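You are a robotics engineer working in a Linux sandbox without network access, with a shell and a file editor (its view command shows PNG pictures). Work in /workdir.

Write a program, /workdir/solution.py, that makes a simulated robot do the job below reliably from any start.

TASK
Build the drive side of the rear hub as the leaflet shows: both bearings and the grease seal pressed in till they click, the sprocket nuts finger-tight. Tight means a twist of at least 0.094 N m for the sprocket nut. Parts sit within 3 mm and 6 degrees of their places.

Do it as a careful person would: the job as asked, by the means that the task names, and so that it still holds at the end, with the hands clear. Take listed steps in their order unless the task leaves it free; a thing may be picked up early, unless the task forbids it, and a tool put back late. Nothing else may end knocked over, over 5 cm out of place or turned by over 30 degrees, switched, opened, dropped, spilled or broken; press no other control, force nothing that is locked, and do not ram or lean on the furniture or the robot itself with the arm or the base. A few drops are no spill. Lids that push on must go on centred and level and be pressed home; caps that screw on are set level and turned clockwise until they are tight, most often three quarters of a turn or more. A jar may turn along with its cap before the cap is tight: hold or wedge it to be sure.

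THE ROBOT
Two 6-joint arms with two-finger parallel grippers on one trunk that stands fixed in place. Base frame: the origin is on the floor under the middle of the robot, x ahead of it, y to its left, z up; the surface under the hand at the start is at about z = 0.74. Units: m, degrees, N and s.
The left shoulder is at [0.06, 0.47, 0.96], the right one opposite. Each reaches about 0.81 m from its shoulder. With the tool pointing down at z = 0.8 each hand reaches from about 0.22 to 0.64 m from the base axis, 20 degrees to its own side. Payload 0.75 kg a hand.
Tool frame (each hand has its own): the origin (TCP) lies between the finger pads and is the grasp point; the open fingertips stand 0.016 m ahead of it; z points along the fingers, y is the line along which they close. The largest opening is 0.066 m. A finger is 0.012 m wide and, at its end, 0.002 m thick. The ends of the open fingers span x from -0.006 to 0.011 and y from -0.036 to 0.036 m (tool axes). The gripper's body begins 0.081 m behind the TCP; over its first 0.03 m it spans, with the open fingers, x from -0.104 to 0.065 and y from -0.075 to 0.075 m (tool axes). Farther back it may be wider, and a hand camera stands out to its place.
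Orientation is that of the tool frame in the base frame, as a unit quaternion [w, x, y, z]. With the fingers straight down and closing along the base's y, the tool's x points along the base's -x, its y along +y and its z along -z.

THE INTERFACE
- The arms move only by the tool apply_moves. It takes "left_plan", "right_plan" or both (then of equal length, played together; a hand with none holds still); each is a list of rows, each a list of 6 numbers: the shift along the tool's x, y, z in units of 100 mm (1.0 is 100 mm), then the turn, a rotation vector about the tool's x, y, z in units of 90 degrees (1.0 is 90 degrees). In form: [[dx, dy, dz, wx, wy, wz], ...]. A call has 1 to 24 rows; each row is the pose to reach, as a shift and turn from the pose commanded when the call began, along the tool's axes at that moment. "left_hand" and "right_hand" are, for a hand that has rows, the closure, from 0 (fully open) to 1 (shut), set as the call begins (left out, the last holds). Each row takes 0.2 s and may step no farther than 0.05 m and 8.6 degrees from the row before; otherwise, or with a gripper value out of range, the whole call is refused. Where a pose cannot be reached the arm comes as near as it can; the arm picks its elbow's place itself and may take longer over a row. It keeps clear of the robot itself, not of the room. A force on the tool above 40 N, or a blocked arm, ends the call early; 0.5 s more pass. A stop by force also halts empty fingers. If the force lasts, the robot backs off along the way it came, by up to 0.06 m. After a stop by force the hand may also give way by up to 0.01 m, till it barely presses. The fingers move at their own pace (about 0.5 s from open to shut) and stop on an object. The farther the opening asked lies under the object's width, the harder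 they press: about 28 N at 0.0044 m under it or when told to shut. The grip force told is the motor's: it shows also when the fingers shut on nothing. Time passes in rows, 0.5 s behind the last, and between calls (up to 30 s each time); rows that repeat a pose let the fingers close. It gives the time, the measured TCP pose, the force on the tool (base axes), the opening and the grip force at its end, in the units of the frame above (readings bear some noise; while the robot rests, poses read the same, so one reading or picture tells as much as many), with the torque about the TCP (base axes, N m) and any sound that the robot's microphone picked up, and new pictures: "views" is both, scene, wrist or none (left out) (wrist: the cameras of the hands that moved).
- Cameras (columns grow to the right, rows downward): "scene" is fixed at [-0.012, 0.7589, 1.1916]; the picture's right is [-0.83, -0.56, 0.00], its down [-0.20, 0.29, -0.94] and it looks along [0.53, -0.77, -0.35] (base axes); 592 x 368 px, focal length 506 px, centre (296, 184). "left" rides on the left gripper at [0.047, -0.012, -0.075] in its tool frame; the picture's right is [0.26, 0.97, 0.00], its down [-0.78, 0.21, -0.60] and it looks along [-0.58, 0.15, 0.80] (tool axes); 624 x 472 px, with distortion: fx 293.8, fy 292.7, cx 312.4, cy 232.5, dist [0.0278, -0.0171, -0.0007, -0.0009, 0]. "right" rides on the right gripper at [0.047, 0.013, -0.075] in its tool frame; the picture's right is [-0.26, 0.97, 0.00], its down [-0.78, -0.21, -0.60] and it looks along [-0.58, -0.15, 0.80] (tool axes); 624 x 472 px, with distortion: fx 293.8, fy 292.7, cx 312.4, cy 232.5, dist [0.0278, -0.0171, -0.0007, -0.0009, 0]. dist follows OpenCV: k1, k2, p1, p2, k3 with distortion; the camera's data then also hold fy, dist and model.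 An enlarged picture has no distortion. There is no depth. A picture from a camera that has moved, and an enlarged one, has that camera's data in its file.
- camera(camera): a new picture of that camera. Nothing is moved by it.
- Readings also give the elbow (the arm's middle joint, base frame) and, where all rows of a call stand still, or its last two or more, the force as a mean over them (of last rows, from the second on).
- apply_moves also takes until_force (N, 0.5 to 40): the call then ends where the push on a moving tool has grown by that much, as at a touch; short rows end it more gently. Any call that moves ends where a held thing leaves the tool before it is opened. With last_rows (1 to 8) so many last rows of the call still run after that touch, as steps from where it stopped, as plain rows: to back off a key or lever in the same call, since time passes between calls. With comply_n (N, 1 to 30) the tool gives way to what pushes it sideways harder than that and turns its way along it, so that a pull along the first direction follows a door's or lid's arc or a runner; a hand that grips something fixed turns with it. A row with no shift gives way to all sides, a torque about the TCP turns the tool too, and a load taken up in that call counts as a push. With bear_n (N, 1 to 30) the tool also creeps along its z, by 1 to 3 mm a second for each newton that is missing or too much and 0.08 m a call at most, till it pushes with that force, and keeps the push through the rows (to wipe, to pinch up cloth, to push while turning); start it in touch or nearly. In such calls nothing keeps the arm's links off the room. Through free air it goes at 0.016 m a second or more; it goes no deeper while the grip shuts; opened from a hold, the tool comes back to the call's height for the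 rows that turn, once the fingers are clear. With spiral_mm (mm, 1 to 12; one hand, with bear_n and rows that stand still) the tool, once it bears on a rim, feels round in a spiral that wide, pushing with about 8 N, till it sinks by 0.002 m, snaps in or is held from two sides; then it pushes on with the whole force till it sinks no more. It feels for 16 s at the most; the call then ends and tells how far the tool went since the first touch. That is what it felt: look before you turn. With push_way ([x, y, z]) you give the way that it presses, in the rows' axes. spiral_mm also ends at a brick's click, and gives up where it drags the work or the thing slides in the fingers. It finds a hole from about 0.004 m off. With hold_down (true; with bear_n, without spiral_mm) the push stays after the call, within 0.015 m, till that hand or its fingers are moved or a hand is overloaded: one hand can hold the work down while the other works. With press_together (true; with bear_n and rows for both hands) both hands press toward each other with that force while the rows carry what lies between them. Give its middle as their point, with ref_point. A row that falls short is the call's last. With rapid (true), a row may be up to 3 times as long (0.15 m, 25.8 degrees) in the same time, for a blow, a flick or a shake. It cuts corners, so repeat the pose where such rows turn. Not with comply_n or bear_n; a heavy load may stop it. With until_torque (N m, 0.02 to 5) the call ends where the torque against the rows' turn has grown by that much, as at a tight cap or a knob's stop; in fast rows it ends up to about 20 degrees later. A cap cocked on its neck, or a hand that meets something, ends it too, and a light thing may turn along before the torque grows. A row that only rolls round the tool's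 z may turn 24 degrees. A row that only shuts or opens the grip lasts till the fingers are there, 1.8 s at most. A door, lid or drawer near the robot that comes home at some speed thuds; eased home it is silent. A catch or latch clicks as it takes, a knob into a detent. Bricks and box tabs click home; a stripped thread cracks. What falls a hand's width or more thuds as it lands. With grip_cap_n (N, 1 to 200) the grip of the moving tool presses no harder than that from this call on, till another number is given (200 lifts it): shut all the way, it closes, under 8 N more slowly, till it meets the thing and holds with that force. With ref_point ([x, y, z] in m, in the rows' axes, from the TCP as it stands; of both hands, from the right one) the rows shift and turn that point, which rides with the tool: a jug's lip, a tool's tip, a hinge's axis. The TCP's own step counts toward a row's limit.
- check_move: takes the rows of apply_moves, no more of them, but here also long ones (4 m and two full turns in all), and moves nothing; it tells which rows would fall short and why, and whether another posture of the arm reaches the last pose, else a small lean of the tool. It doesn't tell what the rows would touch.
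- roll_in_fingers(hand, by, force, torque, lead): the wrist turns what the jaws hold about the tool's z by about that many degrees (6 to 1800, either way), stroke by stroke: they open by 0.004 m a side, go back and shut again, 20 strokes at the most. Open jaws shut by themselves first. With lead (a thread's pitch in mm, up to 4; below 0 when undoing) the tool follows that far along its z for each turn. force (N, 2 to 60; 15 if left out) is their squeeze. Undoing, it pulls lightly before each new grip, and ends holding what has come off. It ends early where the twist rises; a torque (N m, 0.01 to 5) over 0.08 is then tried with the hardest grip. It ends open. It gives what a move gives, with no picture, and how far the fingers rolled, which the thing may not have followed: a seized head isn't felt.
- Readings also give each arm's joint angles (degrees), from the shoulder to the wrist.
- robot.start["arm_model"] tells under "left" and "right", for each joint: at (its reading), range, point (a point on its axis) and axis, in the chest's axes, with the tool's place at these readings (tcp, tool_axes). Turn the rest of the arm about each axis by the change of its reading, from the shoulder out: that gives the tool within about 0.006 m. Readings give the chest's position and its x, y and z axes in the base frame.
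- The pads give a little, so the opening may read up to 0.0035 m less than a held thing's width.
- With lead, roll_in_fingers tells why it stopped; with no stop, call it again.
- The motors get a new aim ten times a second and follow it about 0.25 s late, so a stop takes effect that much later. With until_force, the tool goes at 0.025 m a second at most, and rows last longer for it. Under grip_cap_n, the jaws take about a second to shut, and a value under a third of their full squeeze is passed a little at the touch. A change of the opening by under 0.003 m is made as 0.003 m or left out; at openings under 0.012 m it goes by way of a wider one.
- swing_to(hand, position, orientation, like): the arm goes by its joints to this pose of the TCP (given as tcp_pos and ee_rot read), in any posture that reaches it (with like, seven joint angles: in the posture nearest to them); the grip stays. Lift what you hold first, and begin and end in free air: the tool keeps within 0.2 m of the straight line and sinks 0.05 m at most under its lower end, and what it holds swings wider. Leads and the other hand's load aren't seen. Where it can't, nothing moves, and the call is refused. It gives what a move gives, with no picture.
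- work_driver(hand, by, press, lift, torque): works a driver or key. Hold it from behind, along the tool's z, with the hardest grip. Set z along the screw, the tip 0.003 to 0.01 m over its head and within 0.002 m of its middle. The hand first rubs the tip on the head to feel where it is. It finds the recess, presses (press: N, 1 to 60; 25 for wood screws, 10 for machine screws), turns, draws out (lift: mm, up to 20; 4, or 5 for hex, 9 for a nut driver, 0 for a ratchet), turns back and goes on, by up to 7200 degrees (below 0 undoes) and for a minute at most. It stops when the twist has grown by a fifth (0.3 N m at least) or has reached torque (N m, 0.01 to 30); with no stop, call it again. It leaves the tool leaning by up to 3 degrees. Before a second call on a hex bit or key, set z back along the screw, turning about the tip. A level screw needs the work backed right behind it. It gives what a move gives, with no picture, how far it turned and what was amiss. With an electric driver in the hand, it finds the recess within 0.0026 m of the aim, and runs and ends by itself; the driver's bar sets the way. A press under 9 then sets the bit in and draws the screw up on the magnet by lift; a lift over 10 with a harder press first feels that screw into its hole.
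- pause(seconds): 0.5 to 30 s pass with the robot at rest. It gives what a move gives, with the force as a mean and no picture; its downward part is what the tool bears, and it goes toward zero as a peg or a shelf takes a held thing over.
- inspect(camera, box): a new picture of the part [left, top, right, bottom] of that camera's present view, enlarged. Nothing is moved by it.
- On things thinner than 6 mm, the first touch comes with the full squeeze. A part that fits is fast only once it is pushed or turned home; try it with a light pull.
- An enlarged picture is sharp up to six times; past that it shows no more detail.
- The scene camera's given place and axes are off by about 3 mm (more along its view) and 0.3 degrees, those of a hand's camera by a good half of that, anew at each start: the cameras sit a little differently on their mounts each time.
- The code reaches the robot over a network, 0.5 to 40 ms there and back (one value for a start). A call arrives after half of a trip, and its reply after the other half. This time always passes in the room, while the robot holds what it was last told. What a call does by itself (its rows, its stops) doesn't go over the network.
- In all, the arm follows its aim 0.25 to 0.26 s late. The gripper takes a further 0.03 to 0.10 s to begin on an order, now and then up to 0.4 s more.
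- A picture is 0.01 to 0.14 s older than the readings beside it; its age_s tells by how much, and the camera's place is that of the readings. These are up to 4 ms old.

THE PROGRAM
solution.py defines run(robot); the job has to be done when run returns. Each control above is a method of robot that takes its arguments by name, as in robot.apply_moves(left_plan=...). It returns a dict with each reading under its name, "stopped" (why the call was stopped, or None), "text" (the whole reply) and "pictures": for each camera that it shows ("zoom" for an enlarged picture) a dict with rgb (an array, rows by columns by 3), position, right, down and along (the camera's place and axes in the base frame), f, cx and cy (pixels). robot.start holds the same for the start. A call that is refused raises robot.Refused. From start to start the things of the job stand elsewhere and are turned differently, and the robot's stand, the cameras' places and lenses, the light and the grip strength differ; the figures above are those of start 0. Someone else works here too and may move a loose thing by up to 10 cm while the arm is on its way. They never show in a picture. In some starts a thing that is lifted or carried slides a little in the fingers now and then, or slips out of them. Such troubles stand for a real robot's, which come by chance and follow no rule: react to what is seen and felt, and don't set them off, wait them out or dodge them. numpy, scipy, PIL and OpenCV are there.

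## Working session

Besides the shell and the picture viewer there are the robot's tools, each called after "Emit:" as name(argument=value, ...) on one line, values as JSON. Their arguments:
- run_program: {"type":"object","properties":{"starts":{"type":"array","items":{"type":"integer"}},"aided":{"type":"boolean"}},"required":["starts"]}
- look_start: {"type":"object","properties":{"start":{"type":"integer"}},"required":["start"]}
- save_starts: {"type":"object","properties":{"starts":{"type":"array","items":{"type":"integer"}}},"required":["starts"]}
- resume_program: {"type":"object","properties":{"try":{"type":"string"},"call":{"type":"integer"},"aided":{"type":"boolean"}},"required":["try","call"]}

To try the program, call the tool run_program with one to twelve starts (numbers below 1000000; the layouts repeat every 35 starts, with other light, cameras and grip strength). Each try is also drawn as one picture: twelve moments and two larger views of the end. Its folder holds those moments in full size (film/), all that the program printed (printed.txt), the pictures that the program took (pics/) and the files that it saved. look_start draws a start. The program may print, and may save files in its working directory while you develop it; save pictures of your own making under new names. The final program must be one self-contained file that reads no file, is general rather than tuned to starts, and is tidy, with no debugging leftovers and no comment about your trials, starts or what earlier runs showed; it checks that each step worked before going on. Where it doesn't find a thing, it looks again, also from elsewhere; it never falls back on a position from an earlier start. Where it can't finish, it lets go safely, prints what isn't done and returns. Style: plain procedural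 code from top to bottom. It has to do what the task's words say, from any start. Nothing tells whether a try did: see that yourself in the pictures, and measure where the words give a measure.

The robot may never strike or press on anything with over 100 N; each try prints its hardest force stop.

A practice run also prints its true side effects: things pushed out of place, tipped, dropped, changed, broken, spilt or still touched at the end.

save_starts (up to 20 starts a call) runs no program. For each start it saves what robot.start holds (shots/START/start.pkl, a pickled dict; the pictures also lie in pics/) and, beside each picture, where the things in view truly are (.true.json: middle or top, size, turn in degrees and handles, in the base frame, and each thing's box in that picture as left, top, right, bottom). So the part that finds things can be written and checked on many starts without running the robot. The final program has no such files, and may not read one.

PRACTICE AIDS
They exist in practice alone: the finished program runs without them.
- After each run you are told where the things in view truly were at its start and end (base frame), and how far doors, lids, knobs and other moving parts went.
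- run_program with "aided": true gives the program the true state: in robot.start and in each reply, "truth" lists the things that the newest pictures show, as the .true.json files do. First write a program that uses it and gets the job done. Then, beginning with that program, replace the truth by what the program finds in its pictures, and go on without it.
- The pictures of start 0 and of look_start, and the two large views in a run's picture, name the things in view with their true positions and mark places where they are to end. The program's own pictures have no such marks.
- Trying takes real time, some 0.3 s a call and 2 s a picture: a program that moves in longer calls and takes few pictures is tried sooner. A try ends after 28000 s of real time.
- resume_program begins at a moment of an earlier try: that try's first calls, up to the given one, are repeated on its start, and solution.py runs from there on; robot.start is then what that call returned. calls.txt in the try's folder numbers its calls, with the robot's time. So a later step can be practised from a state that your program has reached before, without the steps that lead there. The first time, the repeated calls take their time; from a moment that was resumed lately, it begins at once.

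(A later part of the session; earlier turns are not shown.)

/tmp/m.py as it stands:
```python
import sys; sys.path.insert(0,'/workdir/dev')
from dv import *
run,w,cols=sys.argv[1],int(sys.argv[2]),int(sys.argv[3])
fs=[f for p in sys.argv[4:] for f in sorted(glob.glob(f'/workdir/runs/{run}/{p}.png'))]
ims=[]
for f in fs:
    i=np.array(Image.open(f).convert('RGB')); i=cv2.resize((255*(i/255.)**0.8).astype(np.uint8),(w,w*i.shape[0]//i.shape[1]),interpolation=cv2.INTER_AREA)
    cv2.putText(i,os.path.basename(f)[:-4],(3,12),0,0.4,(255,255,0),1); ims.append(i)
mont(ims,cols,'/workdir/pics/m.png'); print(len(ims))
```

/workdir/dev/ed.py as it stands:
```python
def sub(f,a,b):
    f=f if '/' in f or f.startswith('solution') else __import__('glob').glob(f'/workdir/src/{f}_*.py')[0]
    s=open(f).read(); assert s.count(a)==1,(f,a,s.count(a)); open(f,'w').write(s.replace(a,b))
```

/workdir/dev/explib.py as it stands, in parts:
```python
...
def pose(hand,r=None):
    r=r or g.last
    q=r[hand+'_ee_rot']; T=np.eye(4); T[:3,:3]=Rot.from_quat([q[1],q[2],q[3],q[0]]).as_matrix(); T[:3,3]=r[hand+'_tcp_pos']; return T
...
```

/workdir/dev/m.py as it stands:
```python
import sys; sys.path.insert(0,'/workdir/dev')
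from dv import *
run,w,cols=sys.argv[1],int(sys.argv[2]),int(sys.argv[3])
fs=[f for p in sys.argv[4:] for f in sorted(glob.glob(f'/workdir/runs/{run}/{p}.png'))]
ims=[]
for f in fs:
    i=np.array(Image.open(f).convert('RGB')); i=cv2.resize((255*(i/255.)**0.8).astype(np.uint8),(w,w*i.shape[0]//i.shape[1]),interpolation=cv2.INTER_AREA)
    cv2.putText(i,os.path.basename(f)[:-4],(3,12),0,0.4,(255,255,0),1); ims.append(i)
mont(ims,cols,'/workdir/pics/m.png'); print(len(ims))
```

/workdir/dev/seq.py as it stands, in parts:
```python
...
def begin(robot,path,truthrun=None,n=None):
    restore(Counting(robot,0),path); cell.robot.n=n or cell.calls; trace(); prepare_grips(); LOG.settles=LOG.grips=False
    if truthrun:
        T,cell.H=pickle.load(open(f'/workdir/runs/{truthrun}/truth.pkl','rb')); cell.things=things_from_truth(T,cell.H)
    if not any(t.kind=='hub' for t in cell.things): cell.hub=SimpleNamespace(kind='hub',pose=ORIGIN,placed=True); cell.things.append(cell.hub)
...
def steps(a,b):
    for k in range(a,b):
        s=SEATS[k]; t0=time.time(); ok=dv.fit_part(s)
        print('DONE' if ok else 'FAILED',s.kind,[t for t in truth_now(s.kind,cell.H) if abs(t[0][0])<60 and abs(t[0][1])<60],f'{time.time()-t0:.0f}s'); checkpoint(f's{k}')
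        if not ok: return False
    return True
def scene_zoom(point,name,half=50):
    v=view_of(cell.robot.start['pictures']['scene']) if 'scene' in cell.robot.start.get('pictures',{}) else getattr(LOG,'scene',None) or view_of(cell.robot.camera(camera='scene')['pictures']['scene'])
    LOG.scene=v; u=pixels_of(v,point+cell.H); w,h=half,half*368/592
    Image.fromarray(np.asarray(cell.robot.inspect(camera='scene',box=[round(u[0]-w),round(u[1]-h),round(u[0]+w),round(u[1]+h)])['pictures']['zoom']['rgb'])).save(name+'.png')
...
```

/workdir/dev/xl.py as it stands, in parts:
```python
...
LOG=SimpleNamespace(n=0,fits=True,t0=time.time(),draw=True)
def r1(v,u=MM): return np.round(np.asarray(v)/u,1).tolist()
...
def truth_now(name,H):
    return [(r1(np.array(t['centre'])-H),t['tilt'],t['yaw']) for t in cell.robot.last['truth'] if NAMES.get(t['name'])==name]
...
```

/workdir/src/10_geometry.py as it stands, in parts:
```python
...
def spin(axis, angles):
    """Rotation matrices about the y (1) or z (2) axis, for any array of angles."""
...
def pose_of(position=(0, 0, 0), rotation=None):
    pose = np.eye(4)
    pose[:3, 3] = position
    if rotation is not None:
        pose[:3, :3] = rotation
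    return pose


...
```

```bash
cd /workdir; cat src/80_handling.py; cat dev/seq.py dev/xl.py dev/dv.py dev/ed.py dev/tp.py
```

```text
# ---------------------------------------------------------------- picking up and setting down

def hover_over(arm, tool, balls, heights):
    """Joint readings for the lowest clear pose above a pose of the tool."""
    joints = np.array([within_reach(arm, shifted(tool, way_up(tool) * height)) for height in heights])
    room = room_for(arm, joints, balls, obstacles(arm.held), 8 * MM)
    return joints[room.argmax()]


def see_resting(arm, thing):
    """Measure from close by where a part lies. Tells whether it is still there."""
    kind, middle = KINDS[thing.kind], middle_of(thing.kind, thing.pose)
    view = look(arm, middle, kind.reach + 9 * MM)
    firm = firmness(np.array([3, 3, 2]) * MM, np.array([1, 1, 5]) * DEG, pivot=middle - thing.pose[:3, 3])
    found = fit([view], kind.solids, thing.pose, firm, obstacles(thing), search=view.focal[0] * 0.04,
                reaches=(10, 6, 4, 3))
    if found.share > 0.6:
        sunk = UP * (middle - middle_of(thing.kind, found.pose))[2]
        thing.pose, arm.true.shoulder = shifted(found.pose, sunk), arm.true.shoulder + sunk
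    return found.share > 0.6


def see_held(arm):
    """Measure how the part lies in the hand, in which it may have swung. Tells whether it is still there."""
    kind = KINDS[arm.held.kind]
    view = look(arm, middle_of(arm.held.kind, tool_of(arm) @ arm.grasp), kind.reach + 5 * MM)
    pinch, best, squash = TIP - UP * 4 * MM, None, np.eye(4)
    if arm.held.kind == "seal":
        squash[:3, :3] -= (1 - arm.gap / arm.width) * np.outer(arm.grasp[1, :3], arm.grasp[1, :3])
    for swing in np.array([0, 10, -10, 22, -22, 36, -36]) * DEG:
        pose = view.tool @ pose_of(pinch, spin(1, swing)) @ pose_of(-pinch) @ arm.grasp
        firm = firmness(np.array([2, 0.5, 2]) * MM, np.array([1.5, 5, 1.5]) * DEG, view.tool[:3, :3],
                        carry(view.tool, pinch) - pose[:3, 3])
        found = fit([view], kind.solids, pose @ squash, firm, search=view.focal[0] * 0.035, reaches=(12, 7, 4, 3))
        best = found if best is None or found.share > best.share + 0.03 else best
        if best.share > 0.72:
            break
    if best.share > 0.55:
        arm.grasp = inverse(view.tool) @ best.pose @ np.linalg.inv(squash)
    return best.share > 0.55


def pick_up(arm, thing, number):
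    """Take a part, whose pose is already turned to suit the grip of that number, and lift it."""
    kind = KINDS[thing.kind]
    grasp, width = kind.grips[number], kind.widths[number]
    take_turn(arm)
    goal = hover_over(arm, thing.pose @ grasp, hand_cloud(WIDEST), np.array([35, 50, 70, 90, 120]) * MM)
    travel(arm, goal, **open_to(arm, WIDEST))
    if not see_resting(arm, thing):
        return False
    tool = thing.pose @ grasp
    grip(arm, width + SLACK)
    near = shifted(tool, way_up(tool) * 12 * MM)
    slide(arm, near)
    settle(arm, near, aside=1.2 * MM, along=4 * MM)
    slide(arm, shifted(tool, UP * 1 * MM), pace=5 * MM)
    settle(arm, tool, aside=1.2 * MM, along=0.8 * MM)
    if thing.kind == "O-ring":
        slide(arm, tool @ pose_of(UP * 4.5 * MM), pace=2 * MM, free=False)
    grip(arm, 0, {"O-ring": 9, "seal": 7}.get(thing.kind, 200))
    if not width - 6 * MM < arm.gap < width + 3 * MM:
        grip(arm, width + SLACK)
        slide(arm, shifted(tool, way_up(tool) * 40 * MM))
        return False
    arm.held, arm.grasp, arm.width = thing, inverse(tool_of(arm)) @ thing.pose, width
    arm.grasp[1, 3] += inverse(grasp)[1, 3] - arm.grasp[1, 3]
    slide(arm, shifted(tool_of(arm), UP * 30 * MM), pace=8 * MM)
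    return see_held(arm)


def register(arm, base, point):
    """Shift the arm's frame so that a point of the hub or the carrier is where it is known to be, and note how
    that body is turned."""
    kind = KINDS[base.kind]
    view = look(arm, carry(base.pose, UP * 0.6 * kind.height), 80 * MM)
    if arm.held:
        arm.held.pose = view.tool @ arm.grasp
    firm = firmness(3 * MM, np.array([0.3, 0.3, 1.5]) * DEG, pivot=point - base.pose[:3, 3])
    found = fit([view], kind.solids, base.pose, firm, obstacles(base), search=view.focal[0] * 0.035, reaches=(7, 4, 3))
    if found.share > 0.5:
        turned = turn_vector(found.pose[:3, :3] @ base.pose[:3, :3].T)[2]
        spot = carry(inverse(base.pose), point)
        base.pose = nudged(base.pose, np.r_[np.zeros(5), turned])
        arm.true.shoulder = arm.true.shoulder + carry(base.pose, spot) - carry(found.pose, spot)
    return found.share > 0.5


def bearing_load(arm, point, force):
    """The joint torques that press a point of the hand straight down."""
    return -force * jacobian(arm.true, arm.joints, carry(tool_of(arm), point))[2]


def set_down(arm, base, place, seat, release):
    """Lower the held part toward its place on a base, work it in past the seat's entry with a twist, and let go
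    `release` above that place."""
    thing = arm.held
    foot = carry(inverse(place), np.r_[middle_of(thing.kind, place)[:2], carry(place, KINDS[thing.kind].skin)[:, 2].min()])

    def spot():
        return carry(base.pose @ place, foot)

    def tool_for(rise, twist=0.0):
        at = spot() + UP * rise + lead
        return pose_of(at, spin(2, twist)) @ pose_of(-spot()) @ base.pose @ place @ inverse(arm.grasp)

    def off_now():
        return carry(tool_of(arm) @ arm.grasp, foot) - spot()

    def hover(rise, aside, along):
        settle(arm, tool_for(rise), carry(arm.grasp, foot), aside, along)

    def work_down(rise, rows, force):
        rises = np.linspace(off_now()[2], rise, rows + 1)[1:]
        twists = seat.twist * np.sin(np.arange(1, rows + 1) * 60 * DEG)
        follow(arm, [within_reach(arm, tool_for(*row)) for row in zip(rises, twists)], free=False,
               load=bearing_load(arm, carry(arm.grasp, foot), force))

    over, entry, lead = seat.over - spot()[2], seat.entry - spot()[2], np.zeros(3)
    depth = min(entry - release, 6 * MM)
    travel(arm, within_reach(arm, tool_for(over + 16 * MM)))
    hover(max(off_now()[2], over + 8 * MM), 1.5 * MM, 4 * MM)
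    for attempt in range(10):
        register(arm, base, spot() + UP * entry)
        if not see_held(arm):
            return False
        if off_now()[2] > entry + 20 * MM:
            hover(over + 6 * MM, 1 * MM, 3 * MM)
            slide(arm, tool_for(entry + 8 * MM), pace=5 * MM)
            register(arm, base, spot() + UP * entry)
        hover(entry + 2.3 * MM, 0.5 * MM, 1.3 * MM)
        slide(arm, tool_for(entry - 1.2 * MM), pace=1.5 * MM, free=False)
        landed = off_now()
        lead = 0.7 * lead - 0.4 * landed * [1, 1, 0] if attempt % 2 else lead
        for force in (1.0, 2.5):
            if off_now()[2] > entry - 0.7 * depth:
                work_down(max(min(off_now()[2], entry) - 1 * MM, entry - depth), 12, force)
        see_held(arm)
        print('   in', np.round((landed - UP * entry) / MM, 1), np.round((off_now() - UP * entry) / MM, 1), round(depth / MM, 1))
        if off_now()[2] < entry - 0.6 * depth or thing.kind == "seal" and np.hypot(*off_now()[:2]) < 0.5 * MM:
            break
        slide(arm, tool_for(entry + 6 * MM), pace=4 * MM, free=False)
    else:
        return False
    lead = np.zeros(3)
    for force in (0.0, 2.0):
        if off_now()[2] > release + 3 * MM:
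            work_down(release + 1 * MM, 6 * math.ceil((off_now()[2] - release) / (14 * MM)), force)
    print('   rise', round(off_now()[2] / MM, 1), round(release / MM, 1))
    let_go(arm, base.pose @ place)
    return True


def put_on_tray(arm, pose):
    """Set the held part down on the tray, and look where it has come to lie."""
    thing = arm.held
    travel(arm, within_reach(arm, shifted(pose, UP * 25 * MM) @ inverse(arm.grasp)))
    if not see_held(arm):
        return False
    tool = pose @ inverse(arm.grasp)
    slide(arm, shifted(tool, UP * 8 * MM), pace=6 * MM)
    settle(arm, shifted(tool, UP * 6 * MM), aside=2 * MM, along=2 * MM)
    slide(arm, shifted(tool, -UP * 3 * MM), pace=2 * MM, free=False)
    follow(arm, [arm.joints], free=False)
    lying = tool_of(arm) @ arm.grasp
    let_go(arm, rested(KINDS[thing.kind], pose[:3, :3], middle_of(thing.kind, lying)), way_up(tool))
    return see_resting(arm, thing)


def let_go(arm, pose, way=UP):
    arm.held.pose, arm.held = pose, None
    grip(arm, arm.width + SLACK)
    slide(arm, shifted(tool_of(arm), way * 45 * MM), pace=7 * MM)
    grip(arm, WIDEST)


def plan_press(thing, spots, level, gap):
    """The best arm, tool pose and leading corner for pushing one of some spots down to a level, with the fingertips
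    `gap` apart about it, and how far that is."""
    azimuth, tilt, roll = (grid.ravel() * DEG for grid in np.meshgrid(range(0, 360, 10), range(9, 58, 3), (0, 180)))
    tools = np.tile(np.eye(4), (len(tilt), 1, 1))
    tools[:, :3, :3] = spin(2, azimuth) @ spin(1, math.pi - tilt) @ spin(2, roll)
    toes = TOES[(tools[:, 2, :3] @ TOES.T).argmin(1)]
    for spot in spots:
        tools[:, :3, 3] = np.r_[spot[:2], level] - np.einsum("nij,nj->ni", tools[:, :3, :3], toes)
        costs = np.array([posture_cost(arm, tools, gap) + 4 * np.sin(tilt) ** 2 + 0.7 * arm.parked for arm in cell.arms])
        order = np.argsort(costs, axis=None)[:min(150, np.isfinite(costs).sum())]
        for side, k in np.array(np.unravel_index(order, costs.shape)).T:
            arm = cell.arms[side]
            path = joints_for(arm.true, np.array([shifted(tools[k], UP * rise * MM) for rise in (1, 12, 25, 45)]))
            if room_for(arm, path, hand_cloud(gap), obstacles(thing), 3 * MM).min() > 0.8 * MM:
                return arm, tools[k], toes[k], spot[2] - level
    return None


def press(base, plan, gap, forces):
    """Press as planned, harder and harder until something clicks. Returns the arm that did it."""
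    arm, tool, toe, proud = plan
    point, clicks = carry(tool, toe), cell.clicks
    take_turn(arm)
    travel(arm, within_reach(arm, shifted(tool, UP * (proud + 40 * MM))), **open_to(arm, WIDEST))
    register(arm, base, point)
    grip(arm, gap)
    near = shifted(tool, UP * (proud + 6 * MM))
    slide(arm, shifted(near, UP * 10 * MM), pace=8 * MM)
    settle(arm, near, toe, aside=0.8 * MM, along=3 * MM)
    slide(arm, shifted(near, -UP * 7 * MM), pace=3 * MM, free=False)
    for force in forces:
        for _ in range(6):
            height = carry(tool_of(arm), toe)[2]
            joints = within_reach(arm, shifted(tool, UP * max(height - point[2] - 0.5 * MM, -1 * MM)))
            went = follow(arm, [joints], free=False, load=bearing_load(arm, toe, force))
            if not went or not point[2] + 1 * MM < carry(tool_of(arm), toe)[2] < height - 1 * MM:
                break
        if cell.clicks > clicks or not went:
            break
    print('   pressed', force, np.round(miss_of(arm, tool, toe) / np.r_[[MM] * 3, [DEG] * 3], 1))
    follow(arm, [arm.joints], free=False)
    slide(arm, shifted(tool, UP * (proud + 45 * MM)), pace=8 * MM)
    grip(arm, WIDEST)
    return arm


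def see_placed(arm, thing, base, place, seat):
    """Find a part at or over its place. Tells whether it was seen."""
    kind, goal = KINDS[thing.kind], base.pose @ place
    register(arm, base, middle_of(thing.kind, goal))
    goal, screens = base.pose @ place, obstacles(thing)
    middle = middle_of(thing.kind, goal)

    def firm_for(pose):
        return firmness(2 * MM, np.array([5, 5, 3]) * DEG, pivot=middle_of(thing.kind, pose) - pose[:3, 3])

    view = look(arm, middle, kind.reach + 12 * MM)
    found = fit([view], kind.solids, goal, firm_for(goal), screens, view.focal[0] * 0.015, (7, 4, 3))
    if found.share < 0.75:
        highest = seat.entry + kind.height / 2 - middle[2]
        view = look(arm, middle + UP * highest / 2, kind.reach + highest / 2 + 8 * MM)
        leans = [np.zeros(3)] + [heading(k * 45 * DEG) * tilt * DEG for k in range(8) for tilt in (11, 24)]
        poses = [pose_of(middle + UP * rise, turn(lean)) @ pose_of(-middle) @ goal
                 for rise in np.arange(0, highest + 3 * MM, 4 * MM) for lean in leans]
        found = max(found, best_fit(view, kind.solids, poses, firm_for, screens, view.focal[0] * 0.03),
                    key=lambda each: each.share)
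    if found.share > 0.55:
        thing.pose = found.pose
    print('   seen', thing.kind, round(found.share, 2), found.count, np.round(step_between(goal, found.pose) / np.r_[[MM] * 3, [DEG] * 3], 1))
    return found.share > 0.55


def push_home(arm, thing, base, place, seat):
    """Look at a part that was let go, and push down what stands up until it lies in its place. A press fit must
    also have clicked."""
    kind, clicks = KINDS[thing.kind], cell.clicks
    for attempt in range(8):
        if arm is None or not see_placed(arm, thing, base, place, seat):
            return False
        goal, middle = base.pose @ place, middle_of(thing.kind, thing.pose)
        spots, level = carry(thing.pose, kind.spots), goal[2, 3] + kind.spots[0, 2]
        aside, top = np.hypot(*(middle - middle_of(thing.kind, goal))[:2]), spots[:, 2].max()
        if top < level + seat.proud and aside < 2.5 * MM and (cell.clicks > clicks or not seat.press):
            return True
        if attempt == 7 or aside > 9 * MM:
            return False
        if seat.press and aside < 2.5 * MM and angle_between(thing.pose[:3, 2], UP) < (4 if attempt % 2 else 7) * DEG:
            plan = plan_press(thing, [np.r_[goal[:2, 3], top]], level, seat.press)
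            arm = plan and press(base, plan, seat.press, range(8, 29, 4))
        else:
            highest = spots[np.argsort(-spots[:, 2])[:len(spots) // 2]]
            plans = (plan_press(thing, highest, max(level, top - depth * MM), 0.0) for depth in (30, 8, 4, 2))
            plan = next((plan for plan in plans if plan), None)
            arm = plan and press(base, plan, 0.0, (4, 7 + 2 * attempt))
from tp import *
from dv import goals_for
import xl
def begin(robot,path,truthrun=None,n=None):
    restore(Counting(robot,0),path); cell.robot.n=n or cell.calls; trace(); prepare_grips(); LOG.settles=LOG.grips=False
    if truthrun:
        T,cell.H=pickle.load(open(f'/workdir/runs/{truthrun}/truth.pkl','rb')); cell.things=things_from_truth(T,cell.H)
    if not any(t.kind=='hub' for t in cell.things): cell.hub=SimpleNamespace(kind='hub',pose=ORIGIN,placed=True); cell.things.append(cell.hub)
def peek(arm,kind,r=.07):
    LOG.n+=1; save_view(dv.look(arm,UP*.09,r),f'f{LOG.n:03d}'); print(f'  f{LOG.n:03d} now',truth_now(kind,cell.H))
def steps(a,b):
    for k in range(a,b):
        s=SEATS[k]; t0=time.time(); ok=dv.fit_part(s)
        print('DONE' if ok else 'FAILED',s.kind,[t for t in truth_now(s.kind,cell.H) if abs(t[0][0])<60 and abs(t[0][1])<60],f'{time.time()-t0:.0f}s'); checkpoint(f's{k}')
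        if not ok: return False
    return True
def scene_zoom(point,name,half=50):
    v=view_of(cell.robot.start['pictures']['scene']) if 'scene' in cell.robot.start.get('pictures',{}) else getattr(LOG,'scene',None) or view_of(cell.robot.camera(camera='scene')['pictures']['scene'])
    LOG.scene=v; u=pixels_of(v,point+cell.H); w,h=half,half*368/592
    Image.fromarray(np.asarray(cell.robot.inspect(camera='scene',box=[round(u[0]-w),round(u[1]-h),round(u[0]+w),round(u[1]+h)])['pictures']['zoom']['rgb'])).save(name+'.png')
def side_view(arm,point,name,r=.03):
    save_view(dv.look(arm,point,r),name)
def watch_grips(kind,r=.035):
    g0=dv.grip
    def grip(arm,gap,*a):
        def pk(tag):
            c=carry(tool_of(arm),TIP); LOG.n+=1; save_view(dv.look(arm,c,r),f'g{LOG.n:03d}'); scene_zoom(c,f'h{LOG.n:03d}')
            print(tag,LOG.n,r1(arm.gap),truth_now(kind,cell.H),r1(c))
        if gap==0: pk('open')
        g0(arm,gap,*a)
        if gap==0: pk('shut')
    dv.grip=grip
"""exploration helpers on top of src"""
from dv import *
import dv
NAMES={'distance tube':'tube','hub bearing':'hub bearing','cush rubber':'rubber','sealing ring':'O-ring','flanged sleeve':'sleeve','sprocket carrier':'carrier','carrier bearing':'carrier bearing','grease seal':'seal','axle collar':'collar','rear sprocket':'sprocket','sprocket nut':'nut','bearing driver':'driver'}
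U6=np.r_[[MM]*3,[DEG]*3]
def save_view(view,name,**extra):
    Image.fromarray(view.rgb).save(name+'.png')
    pickle.dump(dict(pose=view.pose,focal=view.focal,centre=view.centre,lens=view.lens,tool=view.tool,gap=view.gap,hand=view.arm.hand,joints=view.joints,mount=view.arm.mount,told=view.arm.told_mount,**extra),open(name+'.pkl','wb'))
def report():
    for a in cell.arms:
        if a.sightings:
            M=np.array([step_between(ORIGIN,tool_of(a,j)@a.mount@s) for j,s,f in a.sightings])
            print(a.hand,len(M),'res',np.round(M.std(0)/U6,2))
def hub_truth(truth):
    return np.r_[np.array([t for t in truth if t['name']=='sealing ring'][0]['centre'][:2])-[.07,.3],.749]
def save_cell(name):
    r=cell.robot; del cell.robot
    pickle.dump(vars(cell),open(name+'.cell','wb')); cell.robot=r
class Counting:
    def __init__(s,robot,n=0): s.r=robot; s.n=n; s.start=robot.start; s.Refused=robot.Refused; s.last=robot.start
    def __getattr__(s,k):
        f=getattr(s.r,k)
        def g(**a):
            s.n+=1; r=f(**a)
            if 'truth' in r: s.last=r
            extra=[l for l in r.get('text','').split('\n') if not any(l.startswith(p) for p in ('time_s','left_','right_','left joints','right joints','chest','picture','zoom','camera','stops so far'))and l.strip()]
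            if (extra or r.get('stopped')) and k not in('inspect','camera'): print('  !!',s.n,k,r.get('stopped') or ' | '.join(extra)[:160])
            return r
        return g
def restore(robot,path):
    vars(cell).update(pickle.load(open('/workdir/runs/'+path+'.cell','rb'))); cell.robot=robot
    if not hasattr(cell,'clicks'): cell.clicks=0
    if not hasattr(cell,'mishaps'): cell.mishaps=[]
    for a in cell.arms: a.read_mount=None
# ---- tracing of the src functions
LOG=SimpleNamespace(n=0,fits=True,t0=time.time(),draw=True)
def r1(v,u=MM): return np.round(np.asarray(v)/u,1).tolist()
def trace():
    look0,fit0,settle0,grip0=dv.look,dv.fit,dv.settle,dv.grip
    def fit(views,solids,pose,firm,*a,**k):
        f=fit0(views,solids,pose,firm,*a,**k); nm=[n for n,K in KINDS.items() if K.solids is solids]; nm=nm[0] if nm else 'hub'
        if LOG.fits and sys._getframe(1).f_code.co_name in LOG.callers:
            LOG.n+=1; d=step_between(pose,f.pose); v=views[0]
            (print if LOG.loud else LOG.quiet)(f'  f{LOG.n:03d} {sys._getframe(1).f_code.co_name} {nm} share {f.share:.2f} n{f.count} d {r1(d[:3])} {r1(d[3:],DEG)}')
            if LOG.draw:
                Image.fromarray(overlay(v,[(solids,f.pose,a[0] if a else ())],dot=1)).save(f'f{LOG.n:03d}.png'); save_view(v,f'v{LOG.n:03d}',kind=nm,guess=pose,found=f.pose)
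        return f
    def settle(arm,goal,point=(0,0,.012),*a,**k):
        n=cell.robot.n; m0=miss_of(arm,goal,point); ok=settle0(arm,goal,point,*a,**k); m=miss_of(arm,goal,point)
        if LOG.settles: print(f'  settle {r1(m0[:3])} -> {r1(m[:3])} {r1(m[3:],DEG)} in {cell.robot.n-n}',ok)
        return ok
    def grip(arm,gap,*a,**k):
        r=grip0(arm,gap,*a,**k)
        if LOG.grips: print(f'  grip {gap/MM:.1f} -> {arm.gap/MM:.1f}')
        return r
    dv.fit,dv.settle,dv.grip=fit,settle,grip; globals().update(fit=fit,settle=settle,grip=grip)
LOG.callers={'see_resting','see_held','register','run','see_placed','<listcomp>','best_fit'}; LOG.settles=LOG.grips=True; LOG.loud=False; LOG.quiet=lambda s: open('fits.txt','a').write(s+'\n')
def truth_now(name,H):
    return [(r1(np.array(t['centre'])-H),t['tilt'],t['yaw']) for t in cell.robot.last['truth'] if NAMES.get(t['name'])==name]
def checkpoint(name):
    cell.calls=cell.robot.n; save_cell(name); print('CHECKPOINT',name,cell.robot.n)
"""dev helpers: load the src modules into one namespace, draw overlays"""
import sys, glob, pickle, os, time, json
sys.path.insert(0,'/workdir'); sys.path.insert(0,'/workdir/dev')
from PIL import Image
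from tools_view import mont
for _f in sorted(glob.glob('/workdir/src/*.py')):
    exec(compile(open(_f).read(),_f,'exec'),globals())
np.set_printoptions(precision=4, suppress=True, linewidth=200, legacy='1.25')
def loadv(path):
    d=pickle.load(open(path+'.pkl','rb')); p=dict(d['pic']); p['rgb']=np.array(Image.open(path+'.png').convert('RGB'))
    v=view_of(p); v.state=d['state']; v.truth=d.get('truth'); return v
def overlay(view,items,scale=1,crop=None,gamma=0.8,dot=2):
    im=(255*(view.rgb/255.)**gamma).astype(np.uint8)
    o=np.zeros(2)
    if crop is not None:
        x0,y0,x1,y1=[int(c) for c in crop]; im=cv2.getRectSubPix(im,(x1-x0,y1-y0),((x0+x1-1)/2,(y0+y1-1)/2)); o=np.array([x0,y0])
    im=cv2.resize(im,None,fx=scale,fy=scale,interpolation=cv2.INTER_CUBIC)
    cols=[(255,0,0),(0,255,0),(0,255,255),(255,0,255),(255,255,0)]
    for k,it in enumerate(items):
        pts,tan=outline(view,it[0],it[1],it[2] if len(it)>2 else (),most=3000)
        for u in pixels_of(view,carry(it[1],pts)):
            x,y=(u-o+0.5)*scale-0.5
            if 0<=x<im.shape[1]-1 and 0<=y<im.shape[0]-1: im[int(round(y)):int(round(y))+dot,int(round(x)):int(round(x))+dot]=cols[k%5]
    return im
def tcp_of(state,hand):
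    q=state[hand+'_ee_rot']; return pose_of(state[hand+'_tcp_pos'],Rotation.from_quat([q[1],q[2],q[3],q[0]]).as_matrix())
def loadw(path,mask=True):
    d=pickle.load(open(path+'.pkl','rb')); rgb=np.array(Image.open(path+'.png').convert('RGB'))
    v=view_of(dict(rgb=rgb,right=[1,0,0],down=[0,1,0],along=[0,0,1],position=[0,0,0],f=1,cx=0,cy=0))
    for k,x in d.items(): setattr(v,k,x)
    if mask: mask_fingers(v,v.tool,v.gap)
    return v
def truth_of(start):
    T={}
    for c in ('scene','left','right'):
        for t in json.load(open(f'/workdir/shots/{start}/pics/000_{c}.true.json'))['things']: T[(t['name'],)+tuple(t['centre'])]=t
    return list(T.values())
def sub(f,a,b):
    f=f if '/' in f or f.startswith('solution') else __import__('glob').glob(f'/workdir/src/{f}_*.py')[0]
    s=open(f).read(); assert s.count(a)==1,(f,a,s.count(a)); open(f,'w').write(s.replace(a,b))
from xl import *
from ortho import RUNS
import dv
def things_from_truth(T,H):
    out=[]
    for t in T:
        k=NAMES[t['name']]; c=np.array(t['centre'])-H; tl=t['tilt']*DEG
        R=spin(1,tl*np.sign(c[0]) if t['tilt']<60 else tl)@spin(2,t['yaw']*DEG if KINDS[k].folds else 0)
        if k=='sprocket': R=np.eye(3)
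        p=pose_of(c,R)@pose_of((0,0,-KINDS[k].height/2))
        if t['tilt']==0 and k not in('sprocket','O-ring'): p[2,3]=float(floor_under(p[:3,3]))
        out.append(SimpleNamespace(kind=k,pose=p,tilt=t['tilt'],placed=False))
    out.append(SimpleNamespace(kind='driver',pose=pose_of((-.14,.3,0)),tilt=0,placed=False))
    return out
STEPS=[('tube',27.5,40),('hub bearing',74,13),('rubber',61,14),('rubber',61,14),('rubber',61,14),('rubber',61,14),('O-ring',80,6),('sleeve',86,4),('carrier',68.8,2),('carrier bearing',88.5,20),('seal',100.5,8),('collar',100.5,8),('sprocket',90.4,17),('nut',106,0),('nut',106,0),('nut',106,0)]
def goals_for(kind,z):
    taken=[t.pose[:2,3] for t in cell.things if t.placed and t.kind==kind]
    if kind=='rubber': G=[pose_of(44*MM*heading(k*90*DEG)+UP*z*MM,spin(2,k*90*DEG)) for k in range(4)]
    elif kind=='nut': G=[pose_of(50*MM*heading(k*90*DEG)+UP*z*MM,spin(2,a*DEG)) for k in range(4) for a in (0,15,30,45)]
    elif kind=='sprocket': G=[pose_of(UP*z*MM,spin(2,a*DEG)) for a in (0,90)]
    else: G=[pose_of(UP*z*MM)]
    return [g for g in G if all(np.linalg.norm(g[:2,3]-p)>.01 for p in taken)]
if __name__=='__main__':
  prepare_grips(); ONLY=os.environ.get('ONLY')
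  for s in map(int,sys.argv[1:]):
    vars(cell).update(pickle.load(open(RUNS[s]+'/cal.cell','rb'))); T,H=pickle.load(open(RUNS[s]+'/truth.pkl','rb')); cell.things=things_from_truth(T,H)+[SimpleNamespace(kind='hub',pose=ORIGIN,placed=True)]; print('==',s,H[:2])
    for kind,z,drop in STEPS:
        th=[t for t in cell.things if t.kind==kind and not t.placed][0]; t0=time.time()
        if ONLY and kind not in ONLY.split(','): th.pose=goals_for(kind,z)[0]; th.placed=True; continue
        G=[site_of(th,g,drop*MM) for g in goals_for(kind,z)]; st=site_of(th,th.pose)
        mv,c=cheapest_way(th,st,G,[])
        if mv:
            side,g,a,b=mv[0]; K=KINDS[kind]; ta=a.cost[side,:,g].argmin(); tb=b.cost[side,:,g].argmin(); A=a.pose@K.turns[ta]@K.grips[g]; B=b.pose@K.turns[tb]@K.grips[g]
            print(f'{kind:16s} t{th.tilt:<3} {HANDS[side]:5s} cost {c-5:.1f} tilt {angle_between(A[:3,2],-UP)/DEG:.0f}/{angle_between(B[:3,2],-UP)/DEG:.0f} cam {B[2,0]:+.1f} rise {b.rise[side,tb,g]/MM:.0f} elbow {joints_for(cell.arms[side].true,A)[2]/DEG:.0f}/{joints_for(cell.arms[side].true,B)[2]/DEG:.0f} {time.time()-t0:.1f}s')
            th.pose=b.pose
        else: print(f'{kind:16s} t{th.tilt:<3} NONE',np.round(th.pose[:3,3]/MM),[np.isfinite(x).sum() for x in st.cost],[sum(np.isfinite(g.cost[k]).sum() for g in G) for k in (0,1)],f'{time.time()-t0:.1f}s'); th.pose=G[0].pose
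        th.placed=True
```

```bash
cd /workdir; python3 - <<'E'
import sys; sys.path.insert(0,'dev')
from ed import sub
sub('90','twist=7.0, proud=1.8, press=None','twist=7.0, proud=2.5, press=None')
E
cat > solution.py <<'E'
import sys; sys.path.insert(0,'/workdir/dev')
from seq import *
def run(robot):
    begin(robot,'051_start0/s11')
    for t in cell.things:
        if t.kind=='collar': t.placed=True; t.pose=pose_of(UP*.1005)
    cell.things.append(SimpleNamespace(kind='nut',pose=pose_of(np.r_[np.array([.577,.124])-cell.H[:2],0],spin(2,99*DEG)),placed=False))
    print([(t.kind,r1(t.pose[:3,3])) for t in cell.things if not t.placed])
    p0=dv.see_placed
    def sp(*a):
        r=p0(*a); print(truth_now('sprocket',cell.H)); scene_zoom(UP*.1,f'h{LOG.n:03d}'); return r
    dv.see_placed=sp
    steps(12,13)
E
```

```text
(no output)
```

Emit:
resume_program(try="051_start0", call=521, aided=true)

```text
start 0: the program ran to its end; ended at 748 s after 29 calls; force stops 0; side effects: none; picture: runs/052_start0/film.png
truly, at the start (base frame, m): distance tube middle [0.63, 0.356, 0.772], turned -63.0 degrees; sealing ring middle [0.6, 0.3, 0.765], turned -90.0 degrees; cush rubber middle [0.46, 0.147, 0.759], turned 121.0 degrees; cush rubber middle [0.473, 0.337, 0.759], turned -98.0 degrees; cush rubber middle [0.503, 0.24, 0.759], turned 101.0 degrees; cush rubber middle [0.393, 0.245, 0.759], turned 92.0 degrees; flanged sleeve middle [0.356, 0.146, 0.756], turned -144.0 degrees; sprocket carrier middle [0.575, -0.185, 0.769], turned -90.0 degrees; axle collar middle [0.346, 0.085, 0.759], turned 138.0 degrees; rear sprocket middle [0.423, -0.27, 0.762], turned -90.0 degrees; hub bearing middle [0.643, 0.251, 0.755], turned 49.0 degrees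; carrier bearing middle [0.657, -0.305, 0.753], turned -119.0 degrees; grease seal middle [0.517, -0.301, 0.753], turned 2.0 degrees; sprocket nut middle [0.404, 0.067, 0.754], turned -90.0 degrees; sprocket nut middle [0.351, -0.093, 0.754], turned -132.0 degrees; sprocket nut middle [0.561, 0.16, 0.754], turned -86.0 degrees
truly, at the end (base frame, m): sprocket carrier middle [0.53, 0.0, 0.837], turned 0.0 degrees; axle collar middle [0.53, 0.0, 0.859], turned 167.0 degrees; rear sprocket middle [0.53, 0.0, 0.842], turned 0.0 degrees; grease seal middle [0.53, 0.0, 0.853], turned -50.0 degrees; sprocket nut middle [0.404, 0.067, 0.754], turned -90.0 degrees; sprocket nut middle [0.351, -0.093, 0.754], turned -132.0 degrees; sprocket nut middle [0.561, 0.16, 0.754], turned -86.0 degrees; sprocket nut middle [0.577, 0.124, 0.754], turned 99.0 degrees; rear hub middle [0.53, 0.0, 0.813], turned -90.0 degrees; hub job board middle [0.495, 0.0, 0.754], turned -90.0 degrees; bearing driver middle [0.39, 0.3, 0.78], turned -90.0 degrees; leaflet middle [0.853, 0.016, 0.873], turned -99.0 degrees
[('sprocket', [-107.0, -270.0, 10.1]), ('nut', [-126.0, 67.0, 0.0]), ('nut', [-179.0, -93.0, 0.0]), ('nut', [31.0, 160.0, 0.0]), ('driver', [-140.0, 300.0, 0.0]), ('nut', [47.0, 124.0, 0.0])]
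== sprocket right [-0. -0. 91.] cost 0.3 2.4 tilt 27 roll 0 rise 18
   in [-0.2  0.2 -1.3] [-0.3  0.2 -1.5] 1.1
   rise 16.1 16.5
   seen sprocket 0.96 376 [-0.2 -0.   0.1  0.2  0.3 -0.4]
[([0.0, 0.0, 93.0], 0, 0.0)]
DONE sprocket [([0.0, 0.0, 93.0], 0, 0.0)] 55s
CHECKPOINT s12 550
```

```bash
cd /workdir; ls runs/052_start0 | tr '\n' ' '; python3 dev/m.py 052_start0 500 3 'f00[2-7].png' 'h*.png' >/dev/null
```

```text
calls.txt f001.png f002.png f003.png f004.png f005.png f006.png f007.png f008.png film film.png fits.txt h008.png pics printed.txt s12.cell solution.py v001.pkl v001.png v002.pkl v002.png v003.pkl v003.png v004.pkl v004.png v005.pkl v005.png v006.pkl v006.png v007.pkl v007.png v008.pkl v008.png Traceback (most recent call last):
  File "/workdir/dev/m.py", line 9, in <module>
    mont(ims,cols,'/workdir/pics/m.png'); print(len(ims))
    ~~~~^^^^^^^^^^^^^^^^^^^^^^^^^^^^^^^^
  File "/workdir/tools_view.py", line 4, in mont
    h=max(i.shape[0] for i in ims); w=max(i.shape[1] for i in ims)
ValueError: max() iterable argument is empty
```

View /workdir/pics/m.png

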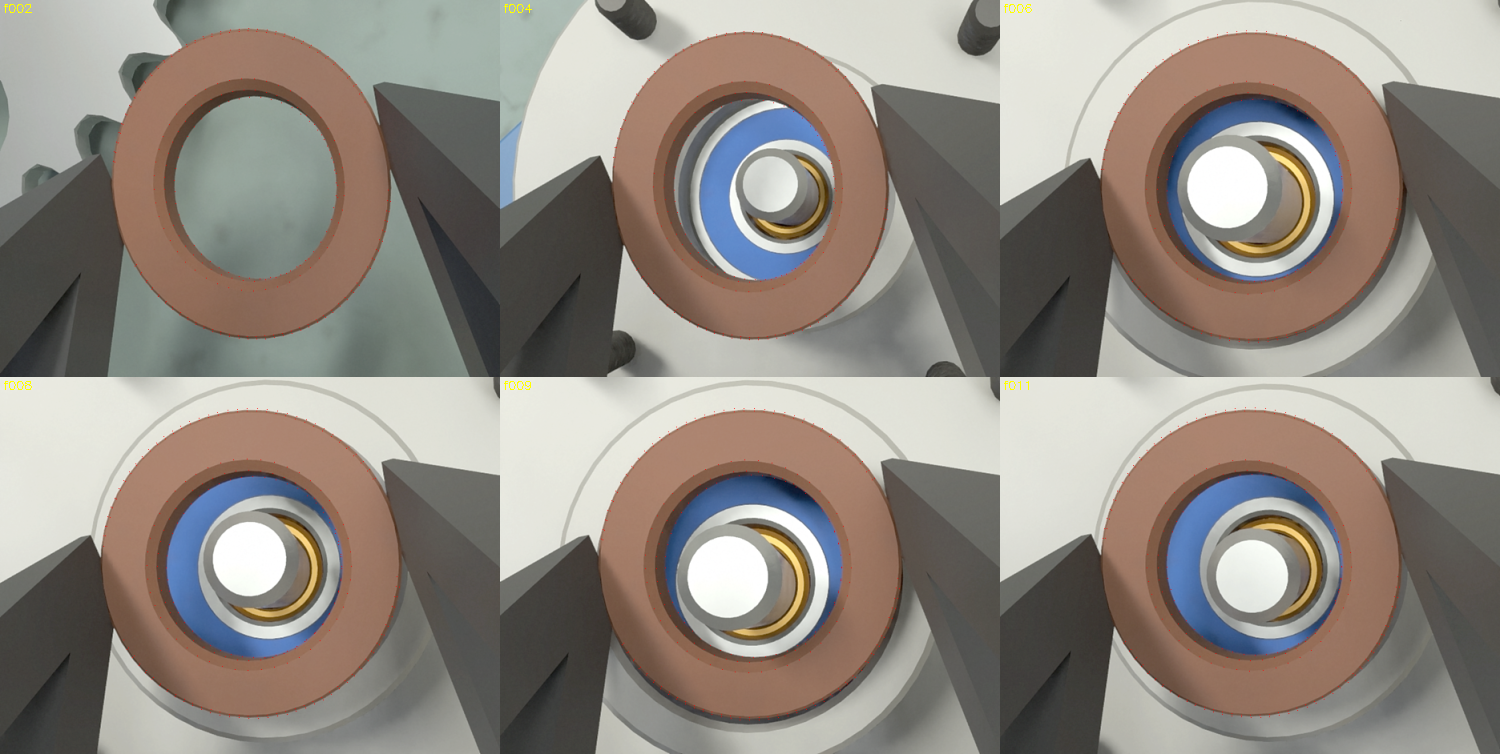

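```bash
cd /workdir; cat dev/m.py; python3 dev/m.py 052_start0 500 3 'f00[2-6]' 'h*'
```

```text
import sys; sys.path.insert(0,'/workdir/dev')
from dv import *
run,w,cols=sys.argv[1],int(sys.argv[2]),int(sys.argv[3])
fs=[f for p in sys.argv[4:] for f in sorted(glob.glob(f'/workdir/runs/{run}/{p}.png'))]
ims=[]
for f in fs:
    i=np.array(Image.open(f).convert('RGB')); i=cv2.resize((255*(i/255.)**0.8).astype(np.uint8),(w,w*i.shape[0]//i.shape[1]),interpolation=cv2.INTER_AREA)
    cv2.putText(i,os.path.basename(f)[:-4],(3,12),0,0.4,(255,255,0),1); ims.append(i)
mont(ims,cols,'/workdir/pics/m.png'); print(len(ims))
6
```

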